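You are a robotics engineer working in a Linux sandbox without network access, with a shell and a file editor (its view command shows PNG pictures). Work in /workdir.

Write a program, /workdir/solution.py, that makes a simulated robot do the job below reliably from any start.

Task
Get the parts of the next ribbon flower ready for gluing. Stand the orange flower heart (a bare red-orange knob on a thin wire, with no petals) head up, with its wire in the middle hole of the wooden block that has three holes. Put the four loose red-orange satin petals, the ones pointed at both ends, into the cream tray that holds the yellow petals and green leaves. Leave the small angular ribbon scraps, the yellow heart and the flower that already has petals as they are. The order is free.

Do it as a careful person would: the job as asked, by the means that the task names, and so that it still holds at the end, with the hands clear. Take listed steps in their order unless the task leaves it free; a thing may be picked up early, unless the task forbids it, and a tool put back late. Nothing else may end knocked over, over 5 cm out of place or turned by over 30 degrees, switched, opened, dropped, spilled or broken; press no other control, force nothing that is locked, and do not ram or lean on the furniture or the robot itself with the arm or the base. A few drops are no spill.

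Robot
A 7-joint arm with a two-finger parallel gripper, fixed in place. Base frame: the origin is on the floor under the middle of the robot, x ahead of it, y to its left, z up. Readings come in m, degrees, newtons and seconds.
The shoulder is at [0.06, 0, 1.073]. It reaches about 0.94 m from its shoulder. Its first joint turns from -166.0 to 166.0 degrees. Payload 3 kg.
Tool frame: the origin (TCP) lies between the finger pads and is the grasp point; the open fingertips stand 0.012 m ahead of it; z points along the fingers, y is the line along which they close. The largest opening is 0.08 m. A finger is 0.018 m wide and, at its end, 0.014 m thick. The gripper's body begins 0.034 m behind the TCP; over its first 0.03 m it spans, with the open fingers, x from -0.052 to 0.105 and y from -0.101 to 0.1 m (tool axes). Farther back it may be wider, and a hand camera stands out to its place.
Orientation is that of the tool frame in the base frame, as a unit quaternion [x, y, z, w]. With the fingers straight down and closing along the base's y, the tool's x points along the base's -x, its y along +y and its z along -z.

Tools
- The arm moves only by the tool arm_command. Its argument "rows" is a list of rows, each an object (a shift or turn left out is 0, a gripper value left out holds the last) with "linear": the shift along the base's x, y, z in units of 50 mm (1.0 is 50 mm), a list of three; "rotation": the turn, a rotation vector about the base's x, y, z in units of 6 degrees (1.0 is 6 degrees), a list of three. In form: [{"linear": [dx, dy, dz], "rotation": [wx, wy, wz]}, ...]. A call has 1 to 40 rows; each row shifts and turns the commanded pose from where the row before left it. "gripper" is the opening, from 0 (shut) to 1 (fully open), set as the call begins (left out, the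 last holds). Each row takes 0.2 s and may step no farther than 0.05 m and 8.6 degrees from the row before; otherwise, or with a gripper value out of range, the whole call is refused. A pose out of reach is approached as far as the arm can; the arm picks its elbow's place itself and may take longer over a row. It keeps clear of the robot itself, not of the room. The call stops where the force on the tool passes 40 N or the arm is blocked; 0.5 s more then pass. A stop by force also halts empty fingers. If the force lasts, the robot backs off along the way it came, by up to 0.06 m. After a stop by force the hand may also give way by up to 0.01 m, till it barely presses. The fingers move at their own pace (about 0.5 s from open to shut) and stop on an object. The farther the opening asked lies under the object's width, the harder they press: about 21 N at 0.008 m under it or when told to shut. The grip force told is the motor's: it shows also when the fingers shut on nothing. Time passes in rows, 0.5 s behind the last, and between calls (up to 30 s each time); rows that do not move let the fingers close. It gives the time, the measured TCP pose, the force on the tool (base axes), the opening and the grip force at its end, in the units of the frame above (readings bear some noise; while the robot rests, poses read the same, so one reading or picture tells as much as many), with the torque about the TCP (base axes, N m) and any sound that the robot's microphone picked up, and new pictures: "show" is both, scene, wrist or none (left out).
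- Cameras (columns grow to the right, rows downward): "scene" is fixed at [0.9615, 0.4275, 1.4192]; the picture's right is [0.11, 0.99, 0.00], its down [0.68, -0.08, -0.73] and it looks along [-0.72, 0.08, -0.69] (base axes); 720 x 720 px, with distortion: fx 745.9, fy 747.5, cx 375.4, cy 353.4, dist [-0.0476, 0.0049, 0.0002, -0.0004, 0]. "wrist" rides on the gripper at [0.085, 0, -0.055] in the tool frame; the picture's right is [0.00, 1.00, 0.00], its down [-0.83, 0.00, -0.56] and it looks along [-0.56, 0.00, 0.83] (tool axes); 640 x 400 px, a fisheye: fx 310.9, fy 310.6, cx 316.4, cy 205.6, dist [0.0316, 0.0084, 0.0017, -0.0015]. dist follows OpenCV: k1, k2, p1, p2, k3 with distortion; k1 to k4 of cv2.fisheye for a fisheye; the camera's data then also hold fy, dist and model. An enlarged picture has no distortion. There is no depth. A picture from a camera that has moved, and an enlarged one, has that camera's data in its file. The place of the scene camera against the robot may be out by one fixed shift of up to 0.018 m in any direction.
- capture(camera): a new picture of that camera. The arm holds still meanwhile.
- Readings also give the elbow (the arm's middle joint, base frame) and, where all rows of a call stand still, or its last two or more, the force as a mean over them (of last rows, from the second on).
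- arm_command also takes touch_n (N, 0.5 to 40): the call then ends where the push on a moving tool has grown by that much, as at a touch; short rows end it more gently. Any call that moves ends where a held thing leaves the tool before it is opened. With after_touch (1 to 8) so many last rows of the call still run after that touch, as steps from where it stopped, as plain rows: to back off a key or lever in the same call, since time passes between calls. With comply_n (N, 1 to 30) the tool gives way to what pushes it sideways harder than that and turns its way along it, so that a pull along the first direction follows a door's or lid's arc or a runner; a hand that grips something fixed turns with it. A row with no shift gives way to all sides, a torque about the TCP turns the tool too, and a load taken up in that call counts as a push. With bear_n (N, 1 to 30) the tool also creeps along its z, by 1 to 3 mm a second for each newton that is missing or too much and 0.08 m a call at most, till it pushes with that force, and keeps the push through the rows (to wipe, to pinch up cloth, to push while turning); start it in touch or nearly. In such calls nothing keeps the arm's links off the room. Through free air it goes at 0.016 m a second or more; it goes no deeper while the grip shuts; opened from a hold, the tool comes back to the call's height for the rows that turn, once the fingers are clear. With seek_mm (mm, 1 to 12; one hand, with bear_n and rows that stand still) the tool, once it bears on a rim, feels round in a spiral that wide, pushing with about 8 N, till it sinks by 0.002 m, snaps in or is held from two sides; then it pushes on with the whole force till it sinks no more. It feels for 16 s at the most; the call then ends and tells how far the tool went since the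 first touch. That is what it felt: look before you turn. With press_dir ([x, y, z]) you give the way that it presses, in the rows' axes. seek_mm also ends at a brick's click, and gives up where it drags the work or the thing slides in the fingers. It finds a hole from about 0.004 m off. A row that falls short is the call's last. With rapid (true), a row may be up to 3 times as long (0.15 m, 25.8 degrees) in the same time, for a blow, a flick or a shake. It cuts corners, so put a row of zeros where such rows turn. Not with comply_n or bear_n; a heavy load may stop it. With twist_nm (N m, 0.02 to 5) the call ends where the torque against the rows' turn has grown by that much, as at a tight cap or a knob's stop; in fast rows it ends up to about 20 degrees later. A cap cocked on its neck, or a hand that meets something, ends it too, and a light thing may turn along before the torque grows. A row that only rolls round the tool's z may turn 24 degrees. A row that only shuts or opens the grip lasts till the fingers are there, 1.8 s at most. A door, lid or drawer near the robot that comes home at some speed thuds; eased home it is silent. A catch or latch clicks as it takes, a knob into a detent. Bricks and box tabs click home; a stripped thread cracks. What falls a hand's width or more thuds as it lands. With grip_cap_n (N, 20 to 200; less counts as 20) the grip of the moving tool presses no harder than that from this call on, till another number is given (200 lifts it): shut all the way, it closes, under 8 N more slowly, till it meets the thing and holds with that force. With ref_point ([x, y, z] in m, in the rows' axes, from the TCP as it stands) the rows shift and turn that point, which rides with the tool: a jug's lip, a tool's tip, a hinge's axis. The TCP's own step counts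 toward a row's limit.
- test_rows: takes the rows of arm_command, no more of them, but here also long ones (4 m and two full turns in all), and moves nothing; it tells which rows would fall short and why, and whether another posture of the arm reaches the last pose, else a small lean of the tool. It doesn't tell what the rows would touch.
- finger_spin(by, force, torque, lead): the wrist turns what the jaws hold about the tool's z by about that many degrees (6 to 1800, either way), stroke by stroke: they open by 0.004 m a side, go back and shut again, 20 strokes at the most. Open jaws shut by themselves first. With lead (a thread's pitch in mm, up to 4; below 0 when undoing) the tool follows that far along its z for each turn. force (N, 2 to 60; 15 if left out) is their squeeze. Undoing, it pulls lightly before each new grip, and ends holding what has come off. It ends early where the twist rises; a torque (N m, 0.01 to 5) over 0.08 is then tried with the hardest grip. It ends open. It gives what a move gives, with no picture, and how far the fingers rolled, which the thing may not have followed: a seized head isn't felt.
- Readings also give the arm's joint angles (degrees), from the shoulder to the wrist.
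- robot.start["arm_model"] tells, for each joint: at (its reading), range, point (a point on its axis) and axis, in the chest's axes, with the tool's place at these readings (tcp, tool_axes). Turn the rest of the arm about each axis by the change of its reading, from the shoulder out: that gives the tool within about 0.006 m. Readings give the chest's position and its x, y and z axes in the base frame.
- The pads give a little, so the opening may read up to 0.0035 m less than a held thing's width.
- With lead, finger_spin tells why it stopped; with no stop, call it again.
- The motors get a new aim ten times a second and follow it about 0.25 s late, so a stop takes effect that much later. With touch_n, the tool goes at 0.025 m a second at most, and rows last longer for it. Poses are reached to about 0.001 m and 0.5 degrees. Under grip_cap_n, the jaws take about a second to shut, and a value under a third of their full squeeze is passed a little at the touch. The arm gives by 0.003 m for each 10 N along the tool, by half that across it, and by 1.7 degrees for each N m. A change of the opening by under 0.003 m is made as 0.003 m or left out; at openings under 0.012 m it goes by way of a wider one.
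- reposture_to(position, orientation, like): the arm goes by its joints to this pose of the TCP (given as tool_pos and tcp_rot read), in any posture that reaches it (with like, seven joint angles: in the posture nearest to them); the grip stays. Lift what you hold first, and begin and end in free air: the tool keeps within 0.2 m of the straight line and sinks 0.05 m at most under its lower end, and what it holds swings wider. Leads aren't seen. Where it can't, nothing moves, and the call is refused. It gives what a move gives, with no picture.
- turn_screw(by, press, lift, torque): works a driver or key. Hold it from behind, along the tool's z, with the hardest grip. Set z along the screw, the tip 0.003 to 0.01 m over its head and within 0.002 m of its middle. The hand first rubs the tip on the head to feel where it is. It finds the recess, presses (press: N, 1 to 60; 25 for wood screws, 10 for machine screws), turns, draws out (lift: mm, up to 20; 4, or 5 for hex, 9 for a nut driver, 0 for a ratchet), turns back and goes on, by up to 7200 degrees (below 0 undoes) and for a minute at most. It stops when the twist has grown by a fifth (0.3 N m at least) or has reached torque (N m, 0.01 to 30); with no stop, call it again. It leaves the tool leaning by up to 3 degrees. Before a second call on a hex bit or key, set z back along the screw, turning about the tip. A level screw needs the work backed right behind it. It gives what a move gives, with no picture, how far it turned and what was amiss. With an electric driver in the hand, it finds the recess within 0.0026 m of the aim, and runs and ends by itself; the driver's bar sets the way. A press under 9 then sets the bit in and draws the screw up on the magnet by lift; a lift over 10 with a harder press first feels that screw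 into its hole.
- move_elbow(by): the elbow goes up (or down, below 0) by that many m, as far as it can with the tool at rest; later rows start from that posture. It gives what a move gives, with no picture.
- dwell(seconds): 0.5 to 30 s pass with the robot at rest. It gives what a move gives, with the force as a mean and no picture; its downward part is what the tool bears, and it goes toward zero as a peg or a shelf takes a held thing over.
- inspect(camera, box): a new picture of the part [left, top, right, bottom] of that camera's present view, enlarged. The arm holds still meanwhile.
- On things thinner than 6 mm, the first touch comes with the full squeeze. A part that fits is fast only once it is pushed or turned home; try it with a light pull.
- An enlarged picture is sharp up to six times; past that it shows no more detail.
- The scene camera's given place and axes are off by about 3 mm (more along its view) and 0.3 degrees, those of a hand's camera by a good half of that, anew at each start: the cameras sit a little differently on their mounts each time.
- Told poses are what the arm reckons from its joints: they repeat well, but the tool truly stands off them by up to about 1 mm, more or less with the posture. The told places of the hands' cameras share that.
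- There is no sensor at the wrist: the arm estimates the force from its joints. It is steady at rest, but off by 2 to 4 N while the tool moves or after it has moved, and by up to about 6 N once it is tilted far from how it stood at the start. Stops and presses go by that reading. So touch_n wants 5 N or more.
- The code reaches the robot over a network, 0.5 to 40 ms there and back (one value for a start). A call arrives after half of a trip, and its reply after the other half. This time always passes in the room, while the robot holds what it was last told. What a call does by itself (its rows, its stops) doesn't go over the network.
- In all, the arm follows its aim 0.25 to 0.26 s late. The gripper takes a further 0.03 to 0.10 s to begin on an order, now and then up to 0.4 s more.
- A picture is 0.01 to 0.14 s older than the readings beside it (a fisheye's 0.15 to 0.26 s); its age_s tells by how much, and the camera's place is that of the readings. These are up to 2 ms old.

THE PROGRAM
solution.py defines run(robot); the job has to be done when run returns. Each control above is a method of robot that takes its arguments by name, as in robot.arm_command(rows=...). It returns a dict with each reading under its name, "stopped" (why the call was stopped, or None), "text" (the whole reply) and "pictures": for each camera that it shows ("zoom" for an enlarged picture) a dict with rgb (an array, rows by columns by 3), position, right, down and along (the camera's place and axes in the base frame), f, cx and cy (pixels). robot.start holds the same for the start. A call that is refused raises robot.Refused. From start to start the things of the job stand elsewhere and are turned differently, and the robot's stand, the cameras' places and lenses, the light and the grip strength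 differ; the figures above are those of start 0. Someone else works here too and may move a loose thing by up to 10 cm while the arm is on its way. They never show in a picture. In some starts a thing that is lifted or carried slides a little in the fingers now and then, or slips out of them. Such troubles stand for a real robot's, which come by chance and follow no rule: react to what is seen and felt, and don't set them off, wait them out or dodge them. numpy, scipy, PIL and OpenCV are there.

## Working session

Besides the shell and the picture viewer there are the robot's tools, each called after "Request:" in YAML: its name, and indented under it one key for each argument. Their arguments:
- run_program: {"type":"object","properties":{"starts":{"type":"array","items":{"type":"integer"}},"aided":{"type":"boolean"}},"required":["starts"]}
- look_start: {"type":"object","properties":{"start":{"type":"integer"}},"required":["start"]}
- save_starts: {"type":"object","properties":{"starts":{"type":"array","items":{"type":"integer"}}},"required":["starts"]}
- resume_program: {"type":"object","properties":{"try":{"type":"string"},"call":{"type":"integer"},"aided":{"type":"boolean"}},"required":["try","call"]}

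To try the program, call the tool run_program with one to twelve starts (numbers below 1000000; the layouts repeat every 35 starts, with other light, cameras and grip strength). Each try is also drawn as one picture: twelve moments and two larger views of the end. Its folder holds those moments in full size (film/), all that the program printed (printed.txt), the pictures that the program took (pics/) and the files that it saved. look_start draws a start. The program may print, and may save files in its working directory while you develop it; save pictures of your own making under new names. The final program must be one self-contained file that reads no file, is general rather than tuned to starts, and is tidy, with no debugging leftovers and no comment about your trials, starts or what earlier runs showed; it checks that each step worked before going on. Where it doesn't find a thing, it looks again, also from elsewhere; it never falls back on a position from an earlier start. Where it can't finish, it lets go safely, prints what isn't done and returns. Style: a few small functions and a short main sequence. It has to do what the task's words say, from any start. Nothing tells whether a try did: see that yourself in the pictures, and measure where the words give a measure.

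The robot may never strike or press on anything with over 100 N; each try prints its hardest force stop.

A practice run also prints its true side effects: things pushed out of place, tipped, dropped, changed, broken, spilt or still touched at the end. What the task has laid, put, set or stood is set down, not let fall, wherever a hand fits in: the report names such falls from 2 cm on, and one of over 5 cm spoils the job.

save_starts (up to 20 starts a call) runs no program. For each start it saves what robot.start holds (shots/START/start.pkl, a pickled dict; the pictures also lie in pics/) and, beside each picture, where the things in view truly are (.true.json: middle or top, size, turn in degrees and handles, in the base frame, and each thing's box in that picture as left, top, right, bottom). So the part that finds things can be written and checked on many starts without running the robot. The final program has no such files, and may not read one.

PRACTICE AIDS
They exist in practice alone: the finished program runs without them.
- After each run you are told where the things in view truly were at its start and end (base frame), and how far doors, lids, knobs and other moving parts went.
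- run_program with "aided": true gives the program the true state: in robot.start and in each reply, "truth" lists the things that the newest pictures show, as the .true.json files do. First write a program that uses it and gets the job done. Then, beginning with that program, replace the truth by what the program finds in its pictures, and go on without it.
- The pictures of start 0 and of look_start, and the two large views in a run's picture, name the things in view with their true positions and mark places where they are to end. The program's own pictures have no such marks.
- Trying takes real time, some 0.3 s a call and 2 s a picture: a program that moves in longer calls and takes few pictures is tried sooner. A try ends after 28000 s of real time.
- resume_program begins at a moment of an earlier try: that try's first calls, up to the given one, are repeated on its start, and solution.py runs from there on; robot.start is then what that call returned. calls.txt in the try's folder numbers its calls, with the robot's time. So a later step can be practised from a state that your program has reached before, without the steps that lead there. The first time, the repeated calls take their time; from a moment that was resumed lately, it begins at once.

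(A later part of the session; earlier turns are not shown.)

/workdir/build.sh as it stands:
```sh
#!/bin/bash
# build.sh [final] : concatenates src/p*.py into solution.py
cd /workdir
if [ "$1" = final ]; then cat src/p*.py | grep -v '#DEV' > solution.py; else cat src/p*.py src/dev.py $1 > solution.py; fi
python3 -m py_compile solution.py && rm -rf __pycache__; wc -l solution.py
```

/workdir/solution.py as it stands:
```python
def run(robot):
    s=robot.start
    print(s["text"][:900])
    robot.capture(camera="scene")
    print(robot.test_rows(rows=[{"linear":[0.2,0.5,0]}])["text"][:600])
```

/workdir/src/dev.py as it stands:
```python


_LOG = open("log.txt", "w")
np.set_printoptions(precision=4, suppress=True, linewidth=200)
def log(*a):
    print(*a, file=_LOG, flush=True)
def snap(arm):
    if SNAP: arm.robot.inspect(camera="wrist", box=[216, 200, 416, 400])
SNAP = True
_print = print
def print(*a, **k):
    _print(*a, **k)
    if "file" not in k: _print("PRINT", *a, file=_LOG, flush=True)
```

View /tmp/a.png

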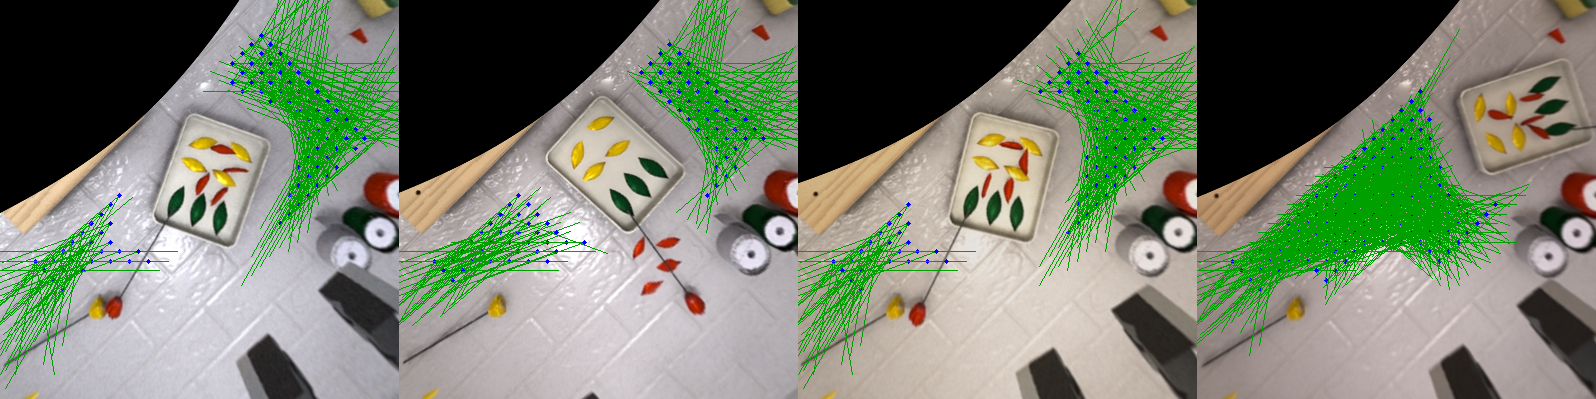

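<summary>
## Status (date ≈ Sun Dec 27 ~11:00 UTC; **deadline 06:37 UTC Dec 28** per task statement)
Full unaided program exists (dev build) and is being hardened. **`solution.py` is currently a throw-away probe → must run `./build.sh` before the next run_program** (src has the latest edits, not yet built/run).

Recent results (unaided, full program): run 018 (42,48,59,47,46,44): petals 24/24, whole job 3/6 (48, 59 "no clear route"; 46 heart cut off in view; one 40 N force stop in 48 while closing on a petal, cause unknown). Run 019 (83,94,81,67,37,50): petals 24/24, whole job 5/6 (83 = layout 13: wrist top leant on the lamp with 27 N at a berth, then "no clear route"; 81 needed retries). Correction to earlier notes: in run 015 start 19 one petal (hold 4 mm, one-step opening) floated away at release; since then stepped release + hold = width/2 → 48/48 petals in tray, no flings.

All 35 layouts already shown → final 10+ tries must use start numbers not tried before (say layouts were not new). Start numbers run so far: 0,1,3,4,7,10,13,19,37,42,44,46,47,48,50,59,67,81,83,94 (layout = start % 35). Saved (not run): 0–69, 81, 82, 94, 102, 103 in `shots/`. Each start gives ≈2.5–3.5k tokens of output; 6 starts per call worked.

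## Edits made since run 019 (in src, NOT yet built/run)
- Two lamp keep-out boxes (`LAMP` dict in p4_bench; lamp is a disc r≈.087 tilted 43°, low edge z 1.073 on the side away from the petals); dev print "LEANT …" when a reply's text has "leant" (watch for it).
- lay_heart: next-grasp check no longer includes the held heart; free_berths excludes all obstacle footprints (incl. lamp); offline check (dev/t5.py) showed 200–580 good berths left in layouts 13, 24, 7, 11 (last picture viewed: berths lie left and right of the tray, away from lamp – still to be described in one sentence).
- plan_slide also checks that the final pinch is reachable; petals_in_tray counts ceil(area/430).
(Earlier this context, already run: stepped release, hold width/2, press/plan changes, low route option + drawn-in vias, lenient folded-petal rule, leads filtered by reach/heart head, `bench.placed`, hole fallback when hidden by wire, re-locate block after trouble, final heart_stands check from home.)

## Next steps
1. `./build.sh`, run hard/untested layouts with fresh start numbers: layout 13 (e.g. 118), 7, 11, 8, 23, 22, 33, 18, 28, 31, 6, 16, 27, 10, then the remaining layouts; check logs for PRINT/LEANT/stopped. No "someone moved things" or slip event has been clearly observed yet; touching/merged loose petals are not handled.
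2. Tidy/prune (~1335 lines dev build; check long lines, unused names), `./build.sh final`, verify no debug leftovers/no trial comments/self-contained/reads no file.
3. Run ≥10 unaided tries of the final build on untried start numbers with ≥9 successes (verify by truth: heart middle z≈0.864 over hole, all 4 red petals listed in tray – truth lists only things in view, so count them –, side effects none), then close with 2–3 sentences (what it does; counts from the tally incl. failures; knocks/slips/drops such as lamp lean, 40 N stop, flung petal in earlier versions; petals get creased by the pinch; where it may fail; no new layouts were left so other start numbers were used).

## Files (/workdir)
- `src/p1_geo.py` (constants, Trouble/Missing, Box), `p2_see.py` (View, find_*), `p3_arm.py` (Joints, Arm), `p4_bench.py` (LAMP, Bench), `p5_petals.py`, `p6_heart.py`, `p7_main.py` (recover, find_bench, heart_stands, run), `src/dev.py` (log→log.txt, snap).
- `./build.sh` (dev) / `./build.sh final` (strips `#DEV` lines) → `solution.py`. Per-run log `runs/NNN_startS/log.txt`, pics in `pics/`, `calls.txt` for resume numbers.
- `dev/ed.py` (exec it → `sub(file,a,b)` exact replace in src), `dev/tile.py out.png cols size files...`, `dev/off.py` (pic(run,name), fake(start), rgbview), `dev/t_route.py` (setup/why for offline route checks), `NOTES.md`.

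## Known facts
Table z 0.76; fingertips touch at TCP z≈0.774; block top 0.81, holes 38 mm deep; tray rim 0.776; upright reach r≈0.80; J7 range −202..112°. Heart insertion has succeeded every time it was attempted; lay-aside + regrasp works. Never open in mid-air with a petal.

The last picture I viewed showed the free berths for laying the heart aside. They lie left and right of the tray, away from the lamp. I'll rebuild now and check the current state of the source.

```bash
cd /workdir && ./build.sh && wc -l solution.py && cat src/p1_geo.py src/p2_see.py
```

```text
1344 solution.py
1344 solution.py
"""Get the parts of a ribbon flower ready: four petals into the tray, the heart into the block.

Pictures are resampled on planes, so all finding is done in metres. The scene camera says
roughly where things are, the wrist camera measures them just before each grasp, and the
scene camera's enlarged picture guides the wire into the hole.
"""
import itertools
from collections import namedtuple

import cv2
import numpy as np
from scipy import ndimage
from scipy.spatial.transform import Rotation

TABLE = 0.76
BLOCK_TOP = TABLE + 0.05
TRAY_FLOOR, TRAY_TOP = TABLE + 0.004, TABLE + 0.016
CLUTTER_TOP = TABLE + 0.033             # no loose thing but the block is higher
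TRAVEL = TABLE + 0.053                  # TCP height at which things are carried
UPRIGHT_REACH = 0.785                   # how far out the fingers still reach the table straight down
FULL_REACH = 0.92                       # beyond this nothing can be touched
BLOCK_HALF = (0.11, 0.04, 0.025)
TRAY_HALF = (0.085, 0.065, 0.008)
TRAY_WALL = 0.008
HOLE_PITCH, HOLE_DEPTH = 0.075, 0.038
WIRE = 0.172                            # from the middle of the heart's head to the wire's tip
WIRE_RADIUS, HEAD_RADIUS = 0.0012, 0.012
PETALS = 4
FINGERTIP, FINGER_WIDTH, FINGER_THICK = 0.014, 0.018, 0.014
X, Y, UP = np.eye(3)

Petal = namedtuple("Petal", "centre axis points")
Heart = namedtuple("Heart", "head wire")        # wire: unit vector from head to tip


class Trouble(Exception):
    """A step did not work out; the caller looks again and retries."""


class Missing(Trouble):
    """A thing was not found, or is out of reach, even after looking round."""


# ---------------------------------------------------------------- geometry

def unit(v):
    return v / np.linalg.norm(v)


def level(v):
    """The horizontal part of a vector."""
    return v * (1, 1, 0)


def at_height(point, z):
    return np.array([point[0], point[1], z])


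def turned(v, degrees, axis=UP):
    return Rotation.from_rotvec(axis * np.radians(degrees)).as_matrix() @ v


def frame(z, x):
    """The orientation with this z axis whose x axis is nearest to x."""
    z = unit(z)
    x = unit(x - z * (x @ z))
    return np.column_stack([x, np.cross(z, x), z])


def hand_down(x, lean=0):
    """Fingers down with the camera on side x; a positive lean points them away from that side."""
    return turned(frame(-UP, x), lean, np.cross(UP, unit(level(x))))


def degrees_between(rot, other):
    return np.degrees(Rotation.from_matrix(rot @ other.T).magnitude())


def on_plane(eye, point, origin, normal):
    """Where the line of sight from eye through point meets a plane."""
    return eye + (point - eye) * ((origin - eye) @ normal) / ((point - eye) @ normal)


def near(point, places, distance):
    return any(np.linalg.norm(level(point - place)) < distance for place in places)


def grid(*axes):
    """All combinations of the values, one to a row."""
    return np.stack(np.meshgrid(*axes, indexing="ij"), -1).reshape(-1, len(axes))


def wire_points(heart, count=18):
    return heart.head + np.linspace(0, WIRE, count)[:, None] * heart.wire


def distance_to_heart(points, heart):
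    return np.linalg.norm(level(points[..., None, :] - wire_points(heart)), axis=-1).min(-1)


class Box:
    """An upright box; its first axis is given, its second lies to the left of that."""

    def __init__(self, centre, axis, half):
        self.centre, self.half = np.array(centre), np.array(half)
        self.axes = frame(UP, axis).T

    def gap(self, points, dims=3):
        """Distance from the box, negative inside; with dims=2 as seen from above."""
        over = (np.abs((points - self.centre) @ self.axes.T) - self.half)[..., :dims]
        return np.linalg.norm(np.maximum(over, 0), axis=-1) + np.minimum(over.max(-1), 0)


# ---------------------------------------------------------------- finding things in pictures

def project(pic, points):
    """Pixels of base-frame points."""
    local = (points - pic["position"]) @ np.array([pic["right"], pic["down"], pic["along"]]).T
    x, y, z = np.moveaxis(local, -1, 0)
    k = pic.get("dist", np.zeros(5))
    if pic.get("model") == "fisheye":
        r = np.hypot(x, y) + 1e-9
        angle = np.arctan2(r, z)
        scale = angle * np.polyval([*k[3::-1], 1], angle ** 2) / r
        u, v = x * scale, y * scale
    else:
        x, y = x / np.maximum(z, 1e-3), y / np.maximum(z, 1e-3)
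        r2 = x * x + y * y
        scale = np.polyval([k[4], k[1], k[0], 1], np.minimum(r2, 1.5))
        u = x * scale + 2 * k[2] * x * y + k[3] * (r2 + 2 * x * x)
        v = y * scale + 2 * k[3] * x * y + k[2] * (r2 + 2 * y * y)
    return np.stack([pic["cx"] + pic["f"] * u, pic["cy"] + pic.get("fy", pic["f"]) * v], -1)


class View:
    """A picture resampled on a square of a plane (level unless axes are given), with colour masks."""

    def __init__(self, pic, centre, half, step, axes=(X, Y)):
        self.eye, self.step, self.axes = pic["position"], step, np.array(axes)
        self.normal = np.cross(*self.axes)
        self.corner = centre - half * self.axes.sum(0)
        cells = np.arange(int(2 * half / step))
        self.points = self.corner + step * np.dstack(np.meshgrid(cells, cells)) @ self.axes
        pixels = project(pic, self.points).astype(np.float32)
        size = np.array(pic["rgb"].shape[1::-1])
        self.seen = ((pixels > 1) & (pixels < size - 2)).all(-1)
        rgb = cv2.remap(np.ascontiguousarray(pic["rgb"]), pixels[..., 0], pixels[..., 1],
                        cv2.INTER_LINEAR, borderMode=cv2.BORDER_REPLICATE).astype(np.float32) + 6
        self.bright = rgb.max(-1)
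        self.warm = np.log(rgb[..., 0] / rgb[..., 1])
        self.gold = np.log(rgb[..., 1] / rgb[..., 2])
        self.red = self.seen & (self.warm > 0.7)
        self.green = self.seen & (self.warm < -0.35) & (self.gold > 0.1)
        self.yellow = self.seen & (self.gold > 0.75) & (np.abs(self.warm - 0.15) < 0.35)

    def at(self, image, points, outside=0, order=0):
        """The values of one of the view's images at base-frame points."""
        cells = np.moveaxis((points - self.corner) @ self.axes[::-1].T / self.step, -1, 0)
        return ndimage.map_coordinates(image.astype(np.float32), cells, order=order, cval=outside)

    def disc(self, width):
        size = max(3, int(width / self.step) // 2 * 2 + 1)
        return cv2.getStructuringElement(cv2.MORPH_ELLIPSE, (size, size))

    def opened(self, mask, width):
        return cv2.morphologyEx(mask.astype(np.uint8), cv2.MORPH_OPEN, self.disc(width)) > 0

    def darkness(self, width):
        """How much darker than their surroundings marks narrower than width are, from 0 to 1."""
        smooth = cv2.GaussianBlur(self.bright, (0, 0), 0.7)
        return self.seen * (1 - smooth / cv2.morphologyEx(smooth, cv2.MORPH_CLOSE, self.disc(width)))

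    def off_grey(self):
        """The two colour measures without the light's cast."""
        grey = self.seen & (np.abs(self.warm) < 0.3) & (np.abs(self.gold) < 0.3)
        if not grey.any():
            return self.warm, self.gold
        return self.warm - np.median(self.warm[grey]), self.gold - np.median(self.gold[grey])

    def things(self):
        """Whatever is too coloured or too dark to be bare table."""
        warm, gold = self.off_grey()
        dark = self.bright < 0.5 * np.median(self.bright[self.seen])
        return self.seen & self.opened((np.hypot(warm, gold) > 0.3) | dark, 0.002)

    def room(self, mask):
        """An image of the distance from the mask."""
        return cv2.distanceTransform((~mask).astype(np.uint8), cv2.DIST_L2, 5).clip(0, 1e4) * self.step

    def blobs(self, mask, least, most):
        """The points of each connected patch whose area lies between least and most mm^2."""
        count, labels, stats, _ = cv2.connectedComponentsWithStats(mask.astype(np.uint8))
        areas = stats[:, cv2.CC_STAT_AREA] * (self.step * 1e3) ** 2
        return [self.points[labels == i] for i in range(1, count) if least < areas[i] < most]


def find_wood(view):
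    """Middles of the wood-coloured patches that could be the block, the likeliest first."""
    warm, gold = view.off_grey()
    wood = view.opened(view.seen & (np.abs(warm - 0.22) < 0.14) & (np.abs(gold - 0.45) < 0.25), 0.015)
    patches = view.blobs(wood, 6e3, 6e4)
    return [p.mean(0) for p in sorted(patches, key=lambda p: abs(len(p) * view.step ** 2 - 0.027))]


def find_holes(view):
    """The block's three holes in their order, or None."""
    dark = view.opened(view.darkness(0.012) > 0.33, 0.003)
    wood = cv2.medianBlur(np.uint8(view.gold > 0.17), int(0.008 / view.step) * 2 + 1)
    spots = [p.mean(0) for p in view.blobs(dark, 7, 70) if np.ptp(p, axis=0).max() < 0.013]
    spots = [p for p in spots if view.at(wood, p[None])[0]]
    best, least = None, 0.005
    for first, last in itertools.combinations(spots, 2):
        spread = abs(np.linalg.norm(first - last) / 2 - HOLE_PITCH)
        if spread < least:
            for middle in spots:
                misfit = spread + np.linalg.norm(middle - (first + last) / 2)
                if misfit < least:
                    best, least = np.array([first, middle, last]), misfit
    return best


def find_tray(view):
    """The cream rectangle round the yellow petals and green leaves, or None."""
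    kinds = [[p.mean(0) for p in view.blobs(mask, 120, 1800)] for mask in (view.green, view.yellow)]
    marks = np.array(kinds[0] + kinds[1]).reshape(-1, 3)
    near = np.linalg.norm(marks[:, None] - marks, axis=-1) < 0.11
    votes = near[:, :len(kinds[0])].sum(1) * near[:, len(kinds[0]):].sum(1)
    if not votes.any():
        return None
    warm, gold = view.off_grey()
    cream = np.where(view.seen & (np.abs(warm) < 0.12) & (np.abs(gold) < 0.27), gold, np.nan)
    side = np.linspace(-0.8, 0.8, 9)
    outline = np.vstack([grid(side, [-1, 1]), grid([-1, 1], side)])
    inner, outer = (np.vstack([outline * TRAY_HALF[:2] + sign * depth * np.trunc(outline)
                               for depth in (0.002, 0.005, 0.009)]) for sign in (-1, 1))
    centre, angle = marks[near[votes.argmax()]].mean(0), 0
    for reach, swing, turns in ((0.04, 90, 37), (0.005, 5, 11)):
        centres = centre + grid(*[np.linspace(-reach, reach, 17)] * 2, [0])
        fits = []
        for a in angle + np.linspace(-swing, swing, turns):
            axes = np.array([turned(X, a), turned(Y, a)])
            inside, outside = (view.at(cream, centres[:, None] + p @ axes, np.nan) for p in (inner, outer))
            edge = np.nan_to_num(np.clip(inside - outside, -0.1, 0.1)).mean(1)
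            fits.append((edge.max(), a, edge.argmax()))
        contrast, angle, index = max(fits)
        centre = centres[index]
    if contrast < 0.025:
        return None
    return Box(at_height(centre, TABLE + TRAY_HALF[2]), turned(X, angle), TRAY_HALF)


def outline_measures(points, step):
    """Middle, long axis, length, width and likeness to itself when turned half round, of a patch."""
    centre = points.mean(0)
    axis = np.linalg.svd(points - centre, full_matrices=False)[2][0]
    local = (points - centre) @ np.array([axis, np.cross(UP, axis)]).T
    hull = cv2.convexHull(np.float32(local * 1e3))
    shared = cv2.intersectConvexConvex(hull, -hull)[0]
    length, width = np.ptp(local, axis=0) + step
    return centre, axis, length, width, shared / max(cv2.contourArea(hull), 1)


def find_petals(view, any_shape=False):
    """The red patches that are long and pointed alike at both ends, or as long and folded narrow."""
    petals = []
    for points in view.blobs(ndimage.binary_fill_holes(view.red), 90, 1300):
        centre, axis, length, width, likeness = outline_measures(points, view.step)
        flat, folded = width < 0.6 * length and likeness > 0.8, width < 0.38 * length and likeness > 0.65
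        if any_shape or 0.031 < length < 0.054 and (flat or folded):
            petals.append(Petal(centre, axis, points))
    return petals


def trace_wire(view, dark, head, wire):
    """Fit the line of a wire to the dark ridge next to a first guess."""
    along = np.arange(0.018, 0.15, 0.002)
    for reach in (0.004, 0.0025):
        side = np.cross(view.normal, wire)
        offsets = np.linspace(-reach, reach, 21)
        ridge = view.at(dark, head + along[:, None, None] * wire + offsets[:, None] * side, order=1)
        weights = np.maximum(ridge - 0.6 * ridge.max(1, keepdims=True), 0) + 1e-9
        line = np.column_stack([along, weights @ offsets / weights.sum(1)])[ridge.max(1) > 0.25]
        if len(line) < 8:
            break
        dx, dy, x, y = cv2.fitLine(np.float32(line * 5e3), cv2.DIST_WELSCH, 1, 0.01, 1e-4).ravel()
        head, wire = head + side * (y - x * dy / dx) / 5e3, unit(wire + side * dy / dx)
    return head, wire


def find_heart(view, guess=None, swing=25):
    """The bare red knob with a straight dark wire, or None; a guess narrows the search."""
    dark = view.darkness(0.007)
    evidence = np.where(view.seen, np.minimum(dark / 0.35, 1) * (dark > 0.12), np.nan)
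    evidence[view.yellow | view.red] = -1.5
    along, offsets = np.arange(0.022, 0.15, 0.003), np.arange(-0.014, 0.0141, 0.001)
    if guess is None:
        wires = np.array([turned(view.axes[0], a, view.normal) for a in np.arange(0, 360, 0.75)])
    else:
        ahead = unit(guess.wire - view.normal * (guess.wire @ view.normal))
        wires = np.array([turned(ahead, a, view.normal) for a in np.arange(-swing, swing, 0.5)])
    sides = np.cross(view.normal, wires)
    rays = (offsets[:, None, None, None] * sides[:, None] + along[:, None] * wires[:, None])
    best, top = None, 0.42
    for points in view.blobs(view.opened(view.red, 0.009), 220, 1700):
        middle = points.mean(0)
        if guess is not None and np.linalg.norm(middle - guess.head) > 0.07:
            continue
        halves = np.array_split(view.at(evidence, middle + rays, np.nan), 2, axis=-1)
        near, far = (np.nansum(h, -1).clip(0) / np.isfinite(h).sum(-1).clip(8) for h in halves)
        score = np.sqrt(near * far) - max(0, len(points) * view.step ** 2 - 9e-4) * 300
        if score.max() > top:
            top = score.max()
            i, j = np.unravel_index(score.argmax(), score.shape)
            best = points, middle + offsets[i] * sides[j], wires[j]
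    if best is None:
        return None
    head, wire = trace_wire(view, dark, *best[1:])
    knob = best[0] - head
    knob = knob[np.abs(knob @ np.cross(view.normal, wire)) < HEAD_RADIUS]
    return Heart(head + wire * np.mean(knob @ wire), wire) if len(knob) else None


def find_tip(view, heart):
    """Where the dark line of the wire ends, or None."""
    along = np.arange(WIRE - 0.03, WIRE + 0.02, 0.0002)
    points = heart.head + along[:, None] * heart.wire
    dark = view.at(view.darkness(0.005), points, order=1)
    shade = np.median(dark[:50])
    gone = np.convolve(dark < 0.5 * shade, np.ones(8), "valid") == 8
    return points[gone.argmax()] if shade > 0.2 and gone.any() else None
```

```bash
cd /workdir && cat src/p3_arm.py src/p4_bench.py
```

```text
# ---------------------------------------------------------------- the arm

# Balls (x, y, z, radius in the tool frame) that cover the hand with its camera and wrist.
HAND = np.array([(0, y, -0.063, 0.031) for y in np.linspace(-0.075, 0.075, 7)]
                + [(0.085, 0, -0.058, 0.025), (0.05, 0, -0.09, 0.02), (-0.034, 0, -0.06, 0.025),
                   (0, 0, -0.135, 0.07), (0, 0, -0.19, 0.05), (0, 0, -0.243, 0.048)])
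FINGERS = np.array([(0, y, 0, FINGERTIP) for y in (-0.016, 0, 0.016)])


def hover(pos, rot):
    """Where the hand waits, drawn back along its fingers, before it goes down to a pose."""
    return pos + rot[:, 2] / rot[2, 2] * max(TRAVEL - pos[2], 0.038)


def finger_marks(opening, ahead=FINGERTIP):
    """Points that cover both fingertips, in the tool frame."""
    across = opening / 2 + np.linspace(0, FINGER_THICK, 5)
    return grid(np.linspace(-0.5, 0.5, 5) * FINGER_WIDTH, np.r_[-across, across], [ahead])


class Joints:
    """Forward and inverse kinematics from the arm model that the robot gives."""

    def __init__(self, start):
        model, chest = start["arm_model"], np.array(start["chest position"])
        self.zero = np.radians(model["at"])
        self.low, self.high = np.radians(np.array(model["range"]) + (7, -7)).T
        self.low[3] = np.radians(36)            # short of a stretched elbow
        self.points, self.tcp = model["point"] + chest, model["tcp"] + chest
        self.axes = np.array([unit(np.array(axis)) for axis in model["axis"]])
        self.rot = Rotation.from_matrix(np.transpose(model["tool_axes"])).as_matrix()

    def forward(self, q):
        """The TCP, the tool's orientation, and each joint's point and axis."""
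        turns = Rotation.from_rotvec(self.axes * (q - self.zero)[:, None]).as_matrix()
        rot, shift, points, axes = np.eye(3), np.zeros(3), [], []
        for point, axis, turn in zip(self.points, self.axes, turns):
            points.append(rot @ point + shift)
            axes.append(rot @ axis)
            rot = rot @ turn
            shift = points[-1] - rot @ point
        return rot @ self.tcp + shift, rot @ self.rot, np.array(points), np.array(axes)

    def inverse(self, pos, rot, q):
        """Joint angles near q, with the elbow up, that reach the pose; or None."""
        for count in range(40):
            now, now_rot, points, axes = self.forward(q)
            error = np.r_[pos - now, 0.3 * cv2.Rodrigues(rot @ now_rot.T)[0].ravel()]
            size = np.linalg.norm(error)
            if size < 5e-4:
                return q
            jacobian = np.vstack([np.cross(axes, now - points).T, 0.3 * axes.T])
            inverse = jacobian.T @ np.linalg.inv(jacobian @ jacobian.T + 1e-4 * np.eye(6))
            change = inverse @ error * min(1, 0.1 / size)
            if count < 15:
                change -= (np.eye(7) - inverse @ jacobian)[:, 2] * 0.5 * q[2]
            q = np.clip(q + change * min(1, 0.4 / np.abs(change).max()), self.low, self.high)
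        return None

    def seed(self, pos, rot):
        """Rough joint angles for a pose, from which inverse finds the usual posture."""
        out = unit(level(pos - self.points[0]))
        left = np.cross(UP, out)
        bearing = np.arctan2(out[1], out[0])
        if rot[2, 2] > -0.6:
            return np.array([bearing, 0.4, 0, 2.3, np.copysign(1.6, rot[:, 2] @ left), 1.5, 0])
        roll = np.arctan2(rot[:, 0] @ left, -rot[:, 0] @ out)
        middle = (self.low[6] + self.high[6]) / 2
        return np.array([bearing, 0.5, 0, 1.7, 0, 1, (roll - middle + np.pi) % (2 * np.pi) + middle - np.pi])

    def balls(self, q, extra):
        """Middles and radii of balls that cover forearm and hand, and of extra ones in the tool frame."""
        pos, rot, points, axes = self.forward(q)
        tool = np.vstack([HAND, extra])
        forearm = np.vstack([np.linspace(points[3], points[5], 7),
                             points[5] + 0.06 * axes[5], points[5] - 0.06 * axes[5]])
        return np.vstack([forearm, pos + tool[:, :3] @ rot.T]), np.r_[[0.062] * len(forearm), tool[:, 3]]


class Arm:
    """Collision-checked moves, the gripper and the cameras."""

    def __init__(self, robot):
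        self.robot, self.joints = robot, Joints(robot.start)
        self.read(robot.start)
        self.aim = self.home = self.pos, self.rot
        self.obstacles = {}
        self.held = None                        # the heart in the tool frame, while it is held
        self.taken_from = None                  # the pose at which the held thing was picked up
        self.scene = robot.start["pictures"]["scene"]
        self.scene_shift, self.wrist_shift = np.zeros(3), np.zeros(3)

    def read(self, reply):
        self.pos = np.array(reply["tool_pos"])
        self.rot = Rotation.from_quat(reply["tcp_rot"]).as_matrix()
        self.q = np.radians(reply["joint angles"])
        self.opening = reply["grip_width"]
        self.force = reply["ft_force"], reply["grip_force"]  #DEV

    def command(self, rows, **options):
        """Run rows, with a slow and light grip; False if they were stopped."""
        for first in range(0, len(rows), 40):
            reply = self.robot.arm_command(rows=rows[first:first + 40], grip_cap_n=20, **options)
            self.read(reply)
            if "leant" in reply["text"]: print("LEANT", self.pos, [l for l in reply["text"].splitlines() if "leant" in l])  #DEV
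            if reply["stopped"]:
                self.aim = self.pos, self.rot
                log("stopped", reply["stopped"], reply["ft_force"])  #DEV
                return False
        return True

    def follow(self, poses, **options):
        rows = []
        for pos, rot in poses:
            turn = Rotation.from_matrix(rot @ self.aim[1].T).as_rotvec(degrees=True)
            rows.append({"linear": list((pos - self.aim[0]) / 0.05), "rotation": list(turn / 6)})
            self.aim = pos, rot
        return self.command(rows + [{}], **options)

    def straight(self, pos, rot=None, step=0.02, **options):
        """Move in a straight line, step metres to a row; False if stopped."""
        start, start_rot = self.aim
        turn = Rotation.from_matrix((start_rot if rot is None else rot) @ start_rot.T).as_rotvec()
        count = int(max(np.linalg.norm(pos - start) / step, np.linalg.norm(turn) / 0.08)) + 1
        return self.follow([(start + (pos - start) * t, Rotation.from_rotvec(turn * t).as_matrix() @ start_rot)
                            for t in np.arange(1, count + 1) / count], **options)

    def settle(self, pos, rot):
        """Go to a nearby pose and take out what the tool is measured to be off."""
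        for _ in range(3):
            if np.linalg.norm(pos - self.pos) > 0.0005 or degrees_between(rot, self.rot) > 0.4:
                self.aim = self.pos, self.rot
                self.straight(pos, rot)

    def rise(self, z=TRAVEL):
        if self.aim[0][2] < z - 0.003:
            self.straight(at_height(self.aim[0], z), step=0.012)

    def grip(self, opening):
        return self.command([{}] * 2, gripper=opening / 0.08)

    def release(self, opening):
        """Open little by little at first, so that nothing springs out."""
        for eased in self.opening + np.array([0.0035, 0.007, 0.0105]):
            if eased < opening - 0.003:
                self.grip(eased)
        self.grip(opening)
        self.held = self.taken_from = None

    def clear(self, q, working=False, floor=CLUTTER_TOP):
        """Whether a posture is clear of everything; when working, fingers and load may touch."""
        extra = FINGERS[:0] if working else FINGERS
        if self.held and not working:
            extra = np.vstack([extra, np.column_stack([wire_points(self.held), [HEAD_RADIUS] + [0.004] * 17])])
        middles, radii = self.joints.balls(q, extra)
        return (middles[:, 2] - radii).min() > floor and all((box.gap(middles) > radii).all()
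                                                             for box in self.obstacles.values())

    def posture(self, pos, rot, **limits):
        """Joint angles that reach a pose clear of everything, or None."""
        q = self.joints.inverse(pos, rot, self.joints.seed(pos, rot))
        return q if q is not None and abs(q[2]) < 0.35 and self.clear(q, **limits) else None

    def can_work_at(self, pos, rot, floor=CLUTTER_TOP):
        """Whether a low pose, and the hover over it, can be reached."""
        return (self.posture(pos, rot, working=True, floor=floor) is not None
                and self.posture(hover(pos, rot), rot) is not None)

    def lower_to(self, pos, rot):
        """Come down from the hover; False if something is met on the way."""
        self.settle(hover(pos, rot), rot)
        return self.straight(self.aim[0] + pos - self.pos, step=0.004, touch_n=7) or self.pos[2] < pos[2] + 0.003

    def route(self, corners, rot, goal):
        """Poses along a path of four corners, turning on its middle leg; None if it is not clear."""
        poses, q = [], self.q
        for leg, (start, end) in enumerate(zip(corners, corners[1:])):
            swing = np.abs(goal - self.q).max() if leg == 1 else 0
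            count = int(max(np.linalg.norm(end - start) / 0.025, swing / 0.07) + 0.99)
            for t in np.arange(1, count + 1) / count:
                between = self.q + (goal - self.q) * np.clip(leg - 1 + t, 0, 1)
                poses.append((start + (end - start) * t, self.joints.forward(between)[1]))
                q = self.joints.inverse(*poses[-1], between)
                leaving = np.linalg.norm(poses[-1][0] - corners[0]) < 0.03 and end[2] > start[2]
                if q is None or not (leaving or self.clear(q)):
                    return None
        return poses + [(corners[-1], rot)]

    def travel(self, pos, rot):
        """Go to a pose in free air by the lowest clear route."""
        goal, start = self.posture(pos, rot), self.aim[0]
        if goal is None:
            raise Trouble("a pose is out of reach")
        heights = [None, min(start[2], pos[2]), *(TABLE + np.arange(0.08, 0.33, 0.06))]
        for height, shares in itertools.product(heights, ((0, 1), (0.45, 1), (0, 0.55), (0.3, 0.7))):
            vias = [self.drawn_in(start + (pos - start) * share) for share in shares]
            poses = self.route([start, *(at_height(p, height or p[2]) for p in vias), pos], rot, goal)
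            if poses is not None:
                break
        else:
            raise Trouble("there is no clear route")
        log("travel", pos, "h", height, shares, "q", np.degrees(goal).round())  #DEV
        if self.follow(poses) and 0.005 < np.linalg.norm(pos - self.pos) < 0.03:
            log("lag", self.pos - pos)  #DEV
            self.command([{}] * 3)
            self.settle(pos, rot)
        if np.linalg.norm(pos - self.pos) > 0.005 or degrees_between(rot, self.rot) > 4:
            log("off", self.pos - pos, degrees_between(rot, self.rot), np.degrees(self.q).round())  #DEV
            self.aim = self.pos, self.rot
            raise Trouble("a move fell short")

    def wrist_picture(self):
        pic = self.robot.capture(camera="wrist")["pictures"]["wrist"]
        return {**pic, "position": pic["position"] + self.rot @ self.wrist_shift}

    def scene_picture(self, centre=None, half=None):
        """The scene camera's whole view, or its part within half metres of centre enlarged."""
        if centre is None:
            pic = self.robot.capture(camera="scene")["pictures"]["scene"]
        else:
            size = np.array(self.scene["rgb"].shape[1::-1])
            reach = min(half * self.scene["f"] / np.linalg.norm(centre - self.scene["position"]), size.min() / 2)
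            middle = np.clip(project(self.scene, centre - self.scene_shift), reach, size - reach)
            box = [int(edge) for edge in np.r_[middle - reach, middle + reach]]
            pic = self.robot.inspect(camera="scene", box=box)["pictures"]["zoom"]
        return {**pic, "position": pic["position"] + self.scene_shift}

    def drawn_in(self, point):
        """The point, moved toward the robot if it lies beyond the reach of the upright hand."""
        out = level(point - self.joints.points[0])
        return point - out * max(0, 1 - (UPRIGHT_REACH - 0.01) / np.linalg.norm(out))

    def look_at(self, point, height, sides=None):
        """A wrist picture with point ahead of the fingers, from height above it."""
        if sides is None:
            inward = unit(level(self.joints.points[0] - point))
            sides = [turned(inward, a) for a in (0, 35, -35, 70, -70)]
        for lean, side in itertools.product((0, 15, 30, 45), sides):
            rot = hand_down(side, lean)
            sight = rot @ (-0.45, 0, 1)
            pos = point + sight * height / sight[2] - rot @ (0.085, 0, -0.055)
            pos[2] = max(pos[2], TRAVEL)
            if self.posture(pos, rot) is not None:
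                self.travel(pos, rot)
                return self.wrist_picture()
        raise Trouble("a place cannot be looked at")


# ---------------------------------------------------------------- looking round

# Room kept free for the tilted lamp that overhangs the table behind the block: middle and half size.
LAMP = {"lamp's high side": ((-0.107, 0.372, 0.525), (0.105, 0.105, 0.195)),
        "lamp's low side": ((-0.29, 0.372, 0.495), (0.2, 0.11, 0.225))}


class Bench:
    """What is known of the table; every entry comes from this run's pictures."""

    def __init__(self, arm):
        self.arm = arm
        self.block = self.tray = self.heart = None
        self.leads = []                         # where loose petals were seen last
        self.placed = 0                         # how many have been laid in the tray

    def table_view(self, z, step):
        """The scene camera's view of everything in reach, with the arm out of the way."""
        arm = self.arm
        if np.linalg.norm(arm.pos - arm.home[0]) > 0.01:
            arm.travel(*arm.home)
        centre = on_plane(arm.scene["position"], arm.scene["position"] + arm.scene["along"], UP * z, UP)
        view = View(arm.scene_picture(), centre, 0.7, step)
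        view.red &= np.linalg.norm(view.points - arm.joints.points[0], axis=-1) < 1.03
        return view

    def sweep(self, z, step):
        """Wrist views that together cover the table before the robot."""
        shoulder = self.arm.joints.points[0]
        ahead = unit(level(self.arm.scene["position"] + self.arm.scene["along"] - shoulder))
        for reach, swing in itertools.product((0.62, 0.78, 0.46), (0, -22, 22)):
            place = at_height(shoulder + reach * turned(ahead, swing), z)
            try:
                yield View(self.arm.look_at(place, 0.28), place, 0.25, step)
            except Trouble:
                continue

    def note_block(self, holes):
        """Keep the block's place, with its second axis pointing away from the robot."""
        axis = holes[2] - holes[0]
        axis *= np.sign(np.cross(UP, axis) @ (holes[1] - self.arm.joints.points[0]))
        self.block = Box(at_height(holes[1], TABLE + BLOCK_HALF[2]), axis, BLOCK_HALF)
        self.arm.obstacles["block"] = Box(self.block.centre, axis, np.add(BLOCK_HALF, 0.004))
        for name, (offset, half) in LAMP.items():
            self.arm.obstacles.setdefault(name, Box(self.block.centre + offset @ self.block.axes, axis, half))

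    def scene_holes(self, about, half=0.14):
        place = at_height(about, BLOCK_TOP)
        return find_holes(View(self.arm.scene_picture(place, half), place, half + 0.02, 0.0004))

    def locate_block(self):
        """Find the block, and use its holes to true up both cameras."""
        arm = self.arm
        found = (self.scene_holes(p) for p in find_wood(self.table_view(TABLE + 0.03, 0.003))[:4])
        swept = (find_holes(view) for view in self.sweep(BLOCK_TOP, 0.0005))
        holes = next((h for h in itertools.chain(found, swept) if h is not None), None)
        if holes is None:
            raise Trouble("the block is not to be seen")
        self.note_block(holes)
        seen, arm.wrist_shift = [], np.zeros(3)
        for side in (self.block.axes[0], -self.block.axes[0]):
            sides = [turned(side, a) for a in (0, 20, -20, 40, -40)]
            pic = arm.look_at(holes[1], 0.19, sides)
            spots = find_holes(View(pic, holes[1], 0.2, 0.0004))
            if spots is None:
                raise Trouble("the block's holes are not to be seen")
            seen.append((spots if (spots[2] - spots[0]) @ self.block.axes[0] > 0 else spots[::-1], arm.rot[:, :2]))
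        (first, first_axes), (second, second_axes) = seen
        shift = np.linalg.lstsq(first_axes - second_axes, (second - first).mean(0), rcond=None)[0]
        log("wrist shift", shift * 1e3)  #DEV
        if np.linalg.norm(shift) > 0.007:
            raise Trouble("the block has moved")
        arm.wrist_shift = np.r_[shift, 0]
        holes = (first + second + (first_axes + second_axes) @ shift) / 2
        self.note_block(holes)
        arm.travel(*arm.home)
        self.true_up_scene(holes)

    def true_up_scene(self, holes):
        """Shift the scene camera so that its lines of sight meet the holes where they are."""
        arm = self.arm
        spots = self.scene_holes(holes[1])
        if spots is None:
            raise Trouble("the scene camera does not show the holes")
        spots = spots if (spots[2] - spots[0]) @ (holes[2] - holes[0]) > 0 else spots[::-1]
        eye = arm.scene["position"] + arm.scene_shift
        across = [np.eye(3) - np.outer(ray, ray) for ray in (unit(spot - eye) for spot in spots)]
        shift = arm.scene_shift + np.linalg.solve(sum(across) + 0.003 * np.eye(3),
                                                  sum(a @ (hole - eye) for a, hole in zip(across, holes)))
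        log("hole", holes[1], "scene shift", shift * 1e3)  #DEV
        if np.linalg.norm(shift) > 0.035:
            raise Trouble("the block has moved")
        arm.scene_shift = shift

    def survey(self):
        """Rough places of the tray, the heart and the loose petals from the scene camera."""
        view = self.table_view(TABLE + 0.01, 0.00125)
        self.tray, self.heart, self.leads = find_tray(view), find_heart(view), []
        rest = [on_plane(view.eye, p.mean(0), UP * (TABLE + 0.002), UP) for p in view.blobs(view.red, 60, 2500)]
        while rest:
            middle = np.mean([p for p in rest if np.linalg.norm(p - rest[0]) < 0.13], axis=0)
            rest = [p for p in rest if np.linalg.norm(p - rest[0]) >= 0.13]
            close = View(self.arm.scene_picture(middle, 0.12), middle, 0.15, 0.0004)
            self.leads += [p.centre for p in self.loose_petals(close) if not near(p.centre, self.leads, 0.01)]
        log("survey tray", self.tray and self.tray.centre, "heart", self.heart, "leads", np.array(self.leads).round(3).tolist())  #DEV

    def loose_petals(self, view):
        """The petals about the robot that lie outside the tray; the heart's head is none."""
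        return [p for p in find_petals(view) if near(p.centre, self.arm.joints.points[:1], FULL_REACH)
                and not (self.heart and near(p.centre, [self.heart.head], 0.022))
                and not (self.tray and self.tray.gap(p.centre, 2) < -TRAY_WALL)]

    def room_in(self, view):
        """A function that gives how far points are from all that the fingers must not touch."""
        image = view.room(view.things() & (view.room(view.red) > 0.002) | ~view.seen)
        spots = view.points[::4, ::4]
        fixed = np.min([box.gap(spots, 2) for box in filter(None, (self.block, self.tray))], axis=0)
        if self.heart:
            fixed = np.minimum(fixed, np.linalg.norm(level(spots - self.heart.head), axis=-1) - 1.5 * HEAD_RADIUS)
        image = np.minimum(image, np.kron(fixed, np.ones((4, 4)))[:len(image), :len(image)])
        return lambda points: view.at(image, points)

    def look_at_tray(self):
        """Measure the tray from above; gives the view of its floor."""
        for attempt in range(3):
            if attempt == 1:
                self.survey()
            if attempt == 2:
                self.tray = next(filter(None, map(find_tray, self.sweep(TABLE + 0.01, 0.001))), None)
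            for _ in range(2 if self.tray else 0):
                aimed = self.tray.centre
                pic = self.arm.look_at(aimed, 0.22)
                self.tray = find_tray(View(pic, at_height(aimed, TABLE + 0.013), 0.22, 0.0008))
                log("tray", self.tray and (self.tray.centre, self.tray.axes[0]))  #DEV
                if self.tray is None:
                    break
                if np.linalg.norm(self.tray.centre - aimed) < 0.025:
                    return View(pic, at_height(self.tray.centre, TRAY_FLOOR + 0.002), 0.12, 0.0005)
        raise Missing("the tray is not to be seen")
```

```bash
cd /workdir && cat src/p5_petals.py src/p7_main.py src/dev.py build.sh
```

```text
# ---------------------------------------------------------------- the petals

PETAL_MARGIN, PETAL_RELEASE = 0.006, 0.022      # of the opening over a petal's width; the opening to let go


def petals_in_tray(view, tray):
    """How many red petals lie on the tray's floor; touching ones are told by their area."""
    patches = [p for p in view.blobs(view.seen & (view.warm > 0.55), 60, 3000) if tray.gap(p.mean(0), 2) < -TRAY_WALL]
    log("areas", [round(len(p) * view.step ** 2 * 1e6) for p in patches])  #DEV
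    return sum(int(np.ceil(len(p) * view.step ** 2 / 430e-6)) for p in patches)


def find_loose_petals(bench):
    """A close view and the loose petals in it; looks further and further round for them."""
    for attempt in range(3):
        if attempt == 1:
            bench.survey()
        if attempt == 2:
            swept = (bench.loose_petals(view) for view in bench.sweep(TABLE + 0.002, 0.0005))
            bench.leads = [p.centre for p in next(filter(None, swept), [])]
        while bench.leads:
            group = [p for p in bench.leads if np.linalg.norm(p - bench.leads[0]) < 0.1]
            bench.leads = [p for p in bench.leads if np.linalg.norm(p - bench.leads[0]) >= 0.1]
            middle = bench.arm.drawn_in(np.mean(group, axis=0))
            view = View(bench.arm.look_at(middle, 0.16), middle, 0.17, 0.0004)
            petals = bench.loose_petals(view)
            if petals:
                bench.leads += [p.centre for p in petals]
                return view, petals
    raise Missing("no loose petal is to be seen")


def pinch_place(petal, rot):
    """The TCP and the width for a pinch across a petal."""
    x, y = ((petal.points - petal.centre) @ rot).T[:2]
    y = y[np.abs(x) < FINGER_WIDTH / 2 + 0.002]
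    return at_height(petal.centre + rot[:, 1] * (y.min() + y.max()) / 2, TABLE + FINGERTIP), np.ptp(y)


def plan_pinch(bench, view, petals):
    """The petal that is easiest to pinch from straight above and the hand's orientation, or None."""
    room, reds, options = bench.room_in(view), view.room(view.red), []
    for petal, twist in itertools.product(petals, (0, 12, -12, 180, 192, 168)):
        rot = hand_down(turned(petal.axis, twist))
        pos, width = pinch_place(petal, rot)
        marks = pos + finger_marks(width + PETAL_MARGIN) @ rot.T
        if room(marks).min() > 0.003 and bench.arm.can_work_at(pos, rot):
            cost = (abs(twist % 180 > 0) + 4 * np.mean(view.at(reds, marks, 1) < 0.001)
                    + 700 * max(0, 0.006 - room(marks).min()) + degrees_between(rot, bench.arm.rot) / 400)
            options.append((cost, petal, rot))
    return min(options, key=lambda option: option[0])[1:] if options else None


def plan_press(bench, petal, room):
    """The most upright pose with the shut fingertips on the petal and clear of all else, or None."""
    out, across = unit(level(petal.centre - bench.arm.joints.points[0])), np.cross(UP, petal.axis)
    turns = [hand_down(side) for side in (across, -across)]
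    turns += [hand_down(turned(out, a), -lean) for lean in range(4, 29, 4) for a in (0, 25, -25)]
    for aside, rot, along in itertools.product((0, 0.004, -0.004), turns, (0, 0.008, -0.008)):
        edge = rot @ (-FINGER_WIDTH / 2 * (rot[2, 2] > -0.999), 0, FINGERTIP)
        pos = at_height(petal.centre + along * petal.axis + aside * across, TABLE - 0.001) - edge
        marks = pos + np.vstack([finger_marks(0), finger_marks(0.004, -0.003)]) @ rot.T
        if room(marks).min() > 0.002 and bench.arm.can_work_at(pos, rot, TRAY_TOP + 0.006):
            return pos, rot, marks
    return None


def plan_slide(bench, view, petal):
    """A pose that presses on the petal and a shift to where it can be pinched, or None."""
    room = bench.room_in(view)
    press = plan_press(bench, petal, room)
    if press is None:
        return None
    pos, rot, marks = press
    others = view.red & (np.linalg.norm(view.points - petal.centre, axis=-1) > 0.028)
    reds, upright = view.room(others), hand_down(petal.axis)
    place, width = pinch_place(petal, upright)
    fingers = place + finger_marks(width + PETAL_MARGIN) @ upright.T
    swept = np.vstack([marks, petal.points[::60]])
    shifts = grid(*[np.arange(-0.13, 0.131, 0.005)] * 2, [0])
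    reach = np.linalg.norm(level(place + shifts - bench.arm.joints.points[0]), axis=1)
    shifts = shifts[(reach < UPRIGHT_REACH) & (room(fingers + shifts[:, None]).min(1) > 0.007)]
    ways = swept + (shifts[:, None] * np.linspace(0.1, 1, 10)[:, None])[:, :, None]
    least = room(ways).min((1, 2))
    cost = (np.linalg.norm(shifts, axis=1) + 3 * np.maximum(0, 0.012 - room(fingers + shifts[:, None]).min(1))
            + 5 * np.maximum(0, 0.006 - least) + (least < 0.002) + 0.3 * (view.at(reds, ways, 1) < 0.003).mean((1, 2)))
    for i in np.argsort(cost)[:200]:
        if (least[i] > 0.002 and bench.arm.can_work_at(pos + shifts[i], rot, TRAY_TOP + 0.006)
                and any(bench.arm.can_work_at(place + shifts[i], turned(upright, a)) for a in (0, 180))):
            log("slide", petal.centre, "by", shifts[i], "lean %.0f" % np.degrees(np.arccos(-rot[2, 2])), "least %.4f" % least[i], "cost %.3f" % cost[i])  #DEV
            return pos, rot, shifts[i]
    return None


def hover_over_petal(bench, petal, pos, rot):
    """Go to the hover over a pose, and see there that the petal still lies in its place."""
    bench.arm.travel(hover(pos, rot), rot)
    view = View(bench.arm.wrist_picture(), petal.centre, 0.06, 0.0003)
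    for now in find_petals(view, any_shape=True):
        if np.linalg.norm(now.centre - petal.centre) < 0.006 and abs(now.axis @ petal.axis) > 0.9:
            return now
    raise Trouble("the petal is no longer where it was")


def slide_petal(bench, view, petals):
    """Drag a petal that is too far away or hemmed in to where it can be pinched."""
    arm = bench.arm
    for petal in sorted(petals, key=lambda p: np.linalg.norm(p.centre - arm.joints.points[0])):
        plan = plan_slide(bench, view, petal)
        if plan:
            break
    else:
        raise Missing("no petal can be reached where it lies")
    pos, rot, shift = plan
    arm.grip(0)
    hover_over_petal(bench, petal, pos, rot)
    if not arm.lower_to(pos, rot):
        raise Trouble("the fingers did not get down to the petal")
    snap(arm)  #DEV
    arm.straight(arm.aim[0] + shift, step=0.004, touch_n=12)
    snap(arm)  #DEV
    arm.rise()
    arm.grip(PETAL_RELEASE)
    bench.leads = [p + shift * (np.linalg.norm(p - petal.centre) < 0.01) for p in bench.leads]


def holds_petal(arm):
    """Whether some red shows in the gap between the fingertips."""
    between = arm.pos + arm.rot[:, 2] * (FINGERTIP - 0.003)
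    view = View(arm.wrist_picture(), between, 0.025, 0.0005, arm.rot[:, :2].T)
    gap = between + grid(np.linspace(-0.02, 0.012, 33), np.linspace(-0.005, 0.005, 21), [0]) @ arm.rot.T
    share = view.at(view.warm > 0.35, gap).mean()
    log("held %.2f" % share)  #DEV
    return share > 0.05


def pick_petal(bench):
    """Pinch a loose petal, after sliding it if need be; gives its outline in the tool frame."""
    arm = bench.arm
    for _ in range(4):
        view, petals = find_loose_petals(bench)
        plan = plan_pinch(bench, view, petals)
        if plan:
            break
        slide_petal(bench, view, petals)
    else:
        raise Trouble("the petal does not come within reach")
    petal, rot = plan
    pos, width = pinch_place(petal, rot)
    arm.grip(width + PETAL_MARGIN)
    petal = hover_over_petal(bench, petal, pos, rot)
    pos, width = pinch_place(petal, rot)
    if width + PETAL_MARGIN > arm.opening + 0.002:
        arm.grip(width + PETAL_MARGIN + 0.001)
    if not arm.lower_to(pos - UP * 0.002, rot):
        raise Trouble("a finger did not get down to the table")
    log("down", (arm.pos - pos) * 1e3, "width %.4f" % width, arm.opening)  #DEV
    snap(arm)  #DEV
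    arm.grip(width / 2)
    log("hold", arm.opening, arm.force)  #DEV
    arm.taken_from = pos + UP * 0.002, rot
    arm.rise()
    snap(arm)  #DEV
    if not holds_petal(arm):
        raise Trouble("the petal was not caught")
    bench.leads = [p for p in bench.leads if np.linalg.norm(p - petal.centre) > 0.015]
    return (petal.points[::40] - pos) @ rot


def plan_spot(bench, view, outline):
    """TCP and orientation that lay the held petal on the freest part of the tray's floor."""
    arm, tray, options = bench.arm, bench.tray, []
    others, reds = view.room(view.yellow | view.green), view.room(view.red)
    spots = grid(np.arange(-0.06, 0.061, 0.004), np.arange(-0.04, 0.041, 0.004), [0]) @ tray.axes
    spots += at_height(tray.centre, TRAY_FLOOR + FINGERTIP + 0.004)
    for angle in range(0, 360, 15):
        rot = hand_down(turned(tray.axes[0], angle))
        cover, marks = (spots[:, None] + p @ rot.T for p in (outline, finger_marks(PETAL_RELEASE)))
        fits = (tray.gap(cover, 2).max(1) < -TRAY_WALL - 0.004) & (tray.gap(marks, 2).max(1) < -TRAY_WALL - 0.003)
        if bench.heart:
            fits[fits] = distance_to_heart(marks[fits], bench.heart).min(1) > 0.012
        cost = (np.clip(1 - view.at(others, cover) / 0.004, 0, 1).mean(1)
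                + 8 * np.clip(1 - view.at(reds, cover) / 0.007, 0, 1).mean(1)
                + 0.3 * (np.minimum(view.at(reds, marks), view.at(others, marks)) == 0).mean(1)
                + degrees_between(rot, arm.rot) / 1e4)
        options += [(cost[i], spots[i], rot) for i in np.flatnonzero(fits)]
    for cost, pos, rot in sorted(options, key=lambda option: option[0])[:400]:
        if arm.can_work_at(pos, rot):
            log("spot", pos, "cost %.2f" % cost)  #DEV
            return pos, rot
    raise Trouble("no spot in the tray can be reached")


def tray_unmoved(arm, view):
    """Whether the leaves and yellow petals in sight lie where the earlier view has them."""
    now = View(arm.wrist_picture(), view.points.mean((0, 1)), 0.12, 0.001)
    marks = now.points[now.opened(now.yellow | now.green, 0.004)]
    share = np.mean(view.at(view.room(view.yellow | view.green), marks, 1) < 0.004) if len(marks) else 0
    log("tray unmoved", len(marks), share)  #DEV
    return len(marks) > 100 and share > 0.7


def place_petal(bench, view, outline):
    """Lay the held petal in the tray, of which view is the latest look."""
    arm = bench.arm
    for _ in range(3):
        pos, rot = plan_spot(bench, view, outline)
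        arm.travel(hover(pos, rot), rot)
        if tray_unmoved(arm, view):
            break
        view = bench.look_at_tray()
    else:
        raise Trouble("the tray does not stand still")
    holds_petal(arm)  #DEV
    if not arm.lower_to(pos, rot):
        raise Trouble("the fingers did not get down into the tray")
    arm.release(PETAL_RELEASE)
    snap(arm)  #DEV
    arm.rise()
    bench.placed += 1


def fill_tray(bench):
    """Move petals until the tray shows all four; gives how many it shows."""
    count, misses = 0, 0
    for rounds_left in range(3 * PETALS + 2, -1, -1):
        try:
            view = bench.look_at_tray()
            count = petals_in_tray(view, bench.tray)
            log("in tray", count)  #DEV
            done = count >= PETALS and (bench.placed >= PETALS or not bench.leads)
            if done or not rounds_left or misses > 1:
                break
            place_petal(bench, view, pick_petal(bench))
        except Trouble as trouble:
            misses += isinstance(trouble, Missing)
            recover(bench, trouble)
    return count


# ---------------------------------------------------------------- the job

def recover(bench, trouble):
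    """Say what went wrong, put back whatever is held, and raise the open hand."""
    arm = bench.arm
    print("Looking again:", trouble)
    if arm.taken_from:
        pos, rot = arm.taken_from
        try:
            arm.travel(hover(pos, rot), rot)
            arm.lower_to(pos, rot)
        except Trouble:
            arm.straight(at_height(arm.aim[0], TABLE + FINGERTIP), step=0.004, touch_n=7)
    arm.release(PETAL_RELEASE)
    arm.rise()


def find_bench(bench):
    """Find the block and take a first look round; False if that fails."""
    for _ in range(4):
        try:
            bench.locate_block()
            bench.survey()
            return True
        except Trouble as trouble:
            recover(bench, trouble)
    return False


def heart_stands(bench):
    """Move the arm out of the way and see whether the heart stands in its hole."""
    try:
        bench.arm.travel(*bench.arm.home)
    except Trouble as trouble:
        recover(bench, trouble)
    return stands_in_hole(bench)


def run(robot):
    bench = Bench(Arm(robot))
    if not find_bench(bench):
        print("Not done: the block was not found, so nothing was moved.")
        return
    clear_heart_from_petals(bench)
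    fill_tray(bench)
    for _ in range(3):
        stand_heart(bench)
        count = fill_tray(bench)
        standing = heart_stands(bench)
        if standing:
            break
    if count < PETALS:
        print(f"Not done: only {count} of the {PETALS} petals lie in the tray.")
    if not standing:
        print("Not done: the heart does not stand in the middle hole.")
    log("RESULT", count, standing)  #DEV


_LOG = open("log.txt", "w")
np.set_printoptions(precision=4, suppress=True, linewidth=200)
def log(*a):
    print(*a, file=_LOG, flush=True)
def snap(arm):
    if SNAP: arm.robot.inspect(camera="wrist", box=[216, 200, 416, 400])
SNAP = True
_print = print
def print(*a, **k):
    _print(*a, **k)
    if "file" not in k: _print("PRINT", *a, file=_LOG, flush=True)
#!/bin/bash
# build.sh [final] : concatenates src/p*.py into solution.py
cd /workdir
if [ "$1" = final ]; then cat src/p*.py | grep -v '#DEV' > solution.py; else cat src/p*.py src/dev.py $1 > solution.py; fi
python3 -m py_compile solution.py && rm -rf __pycache__; wc -l solution.py
```

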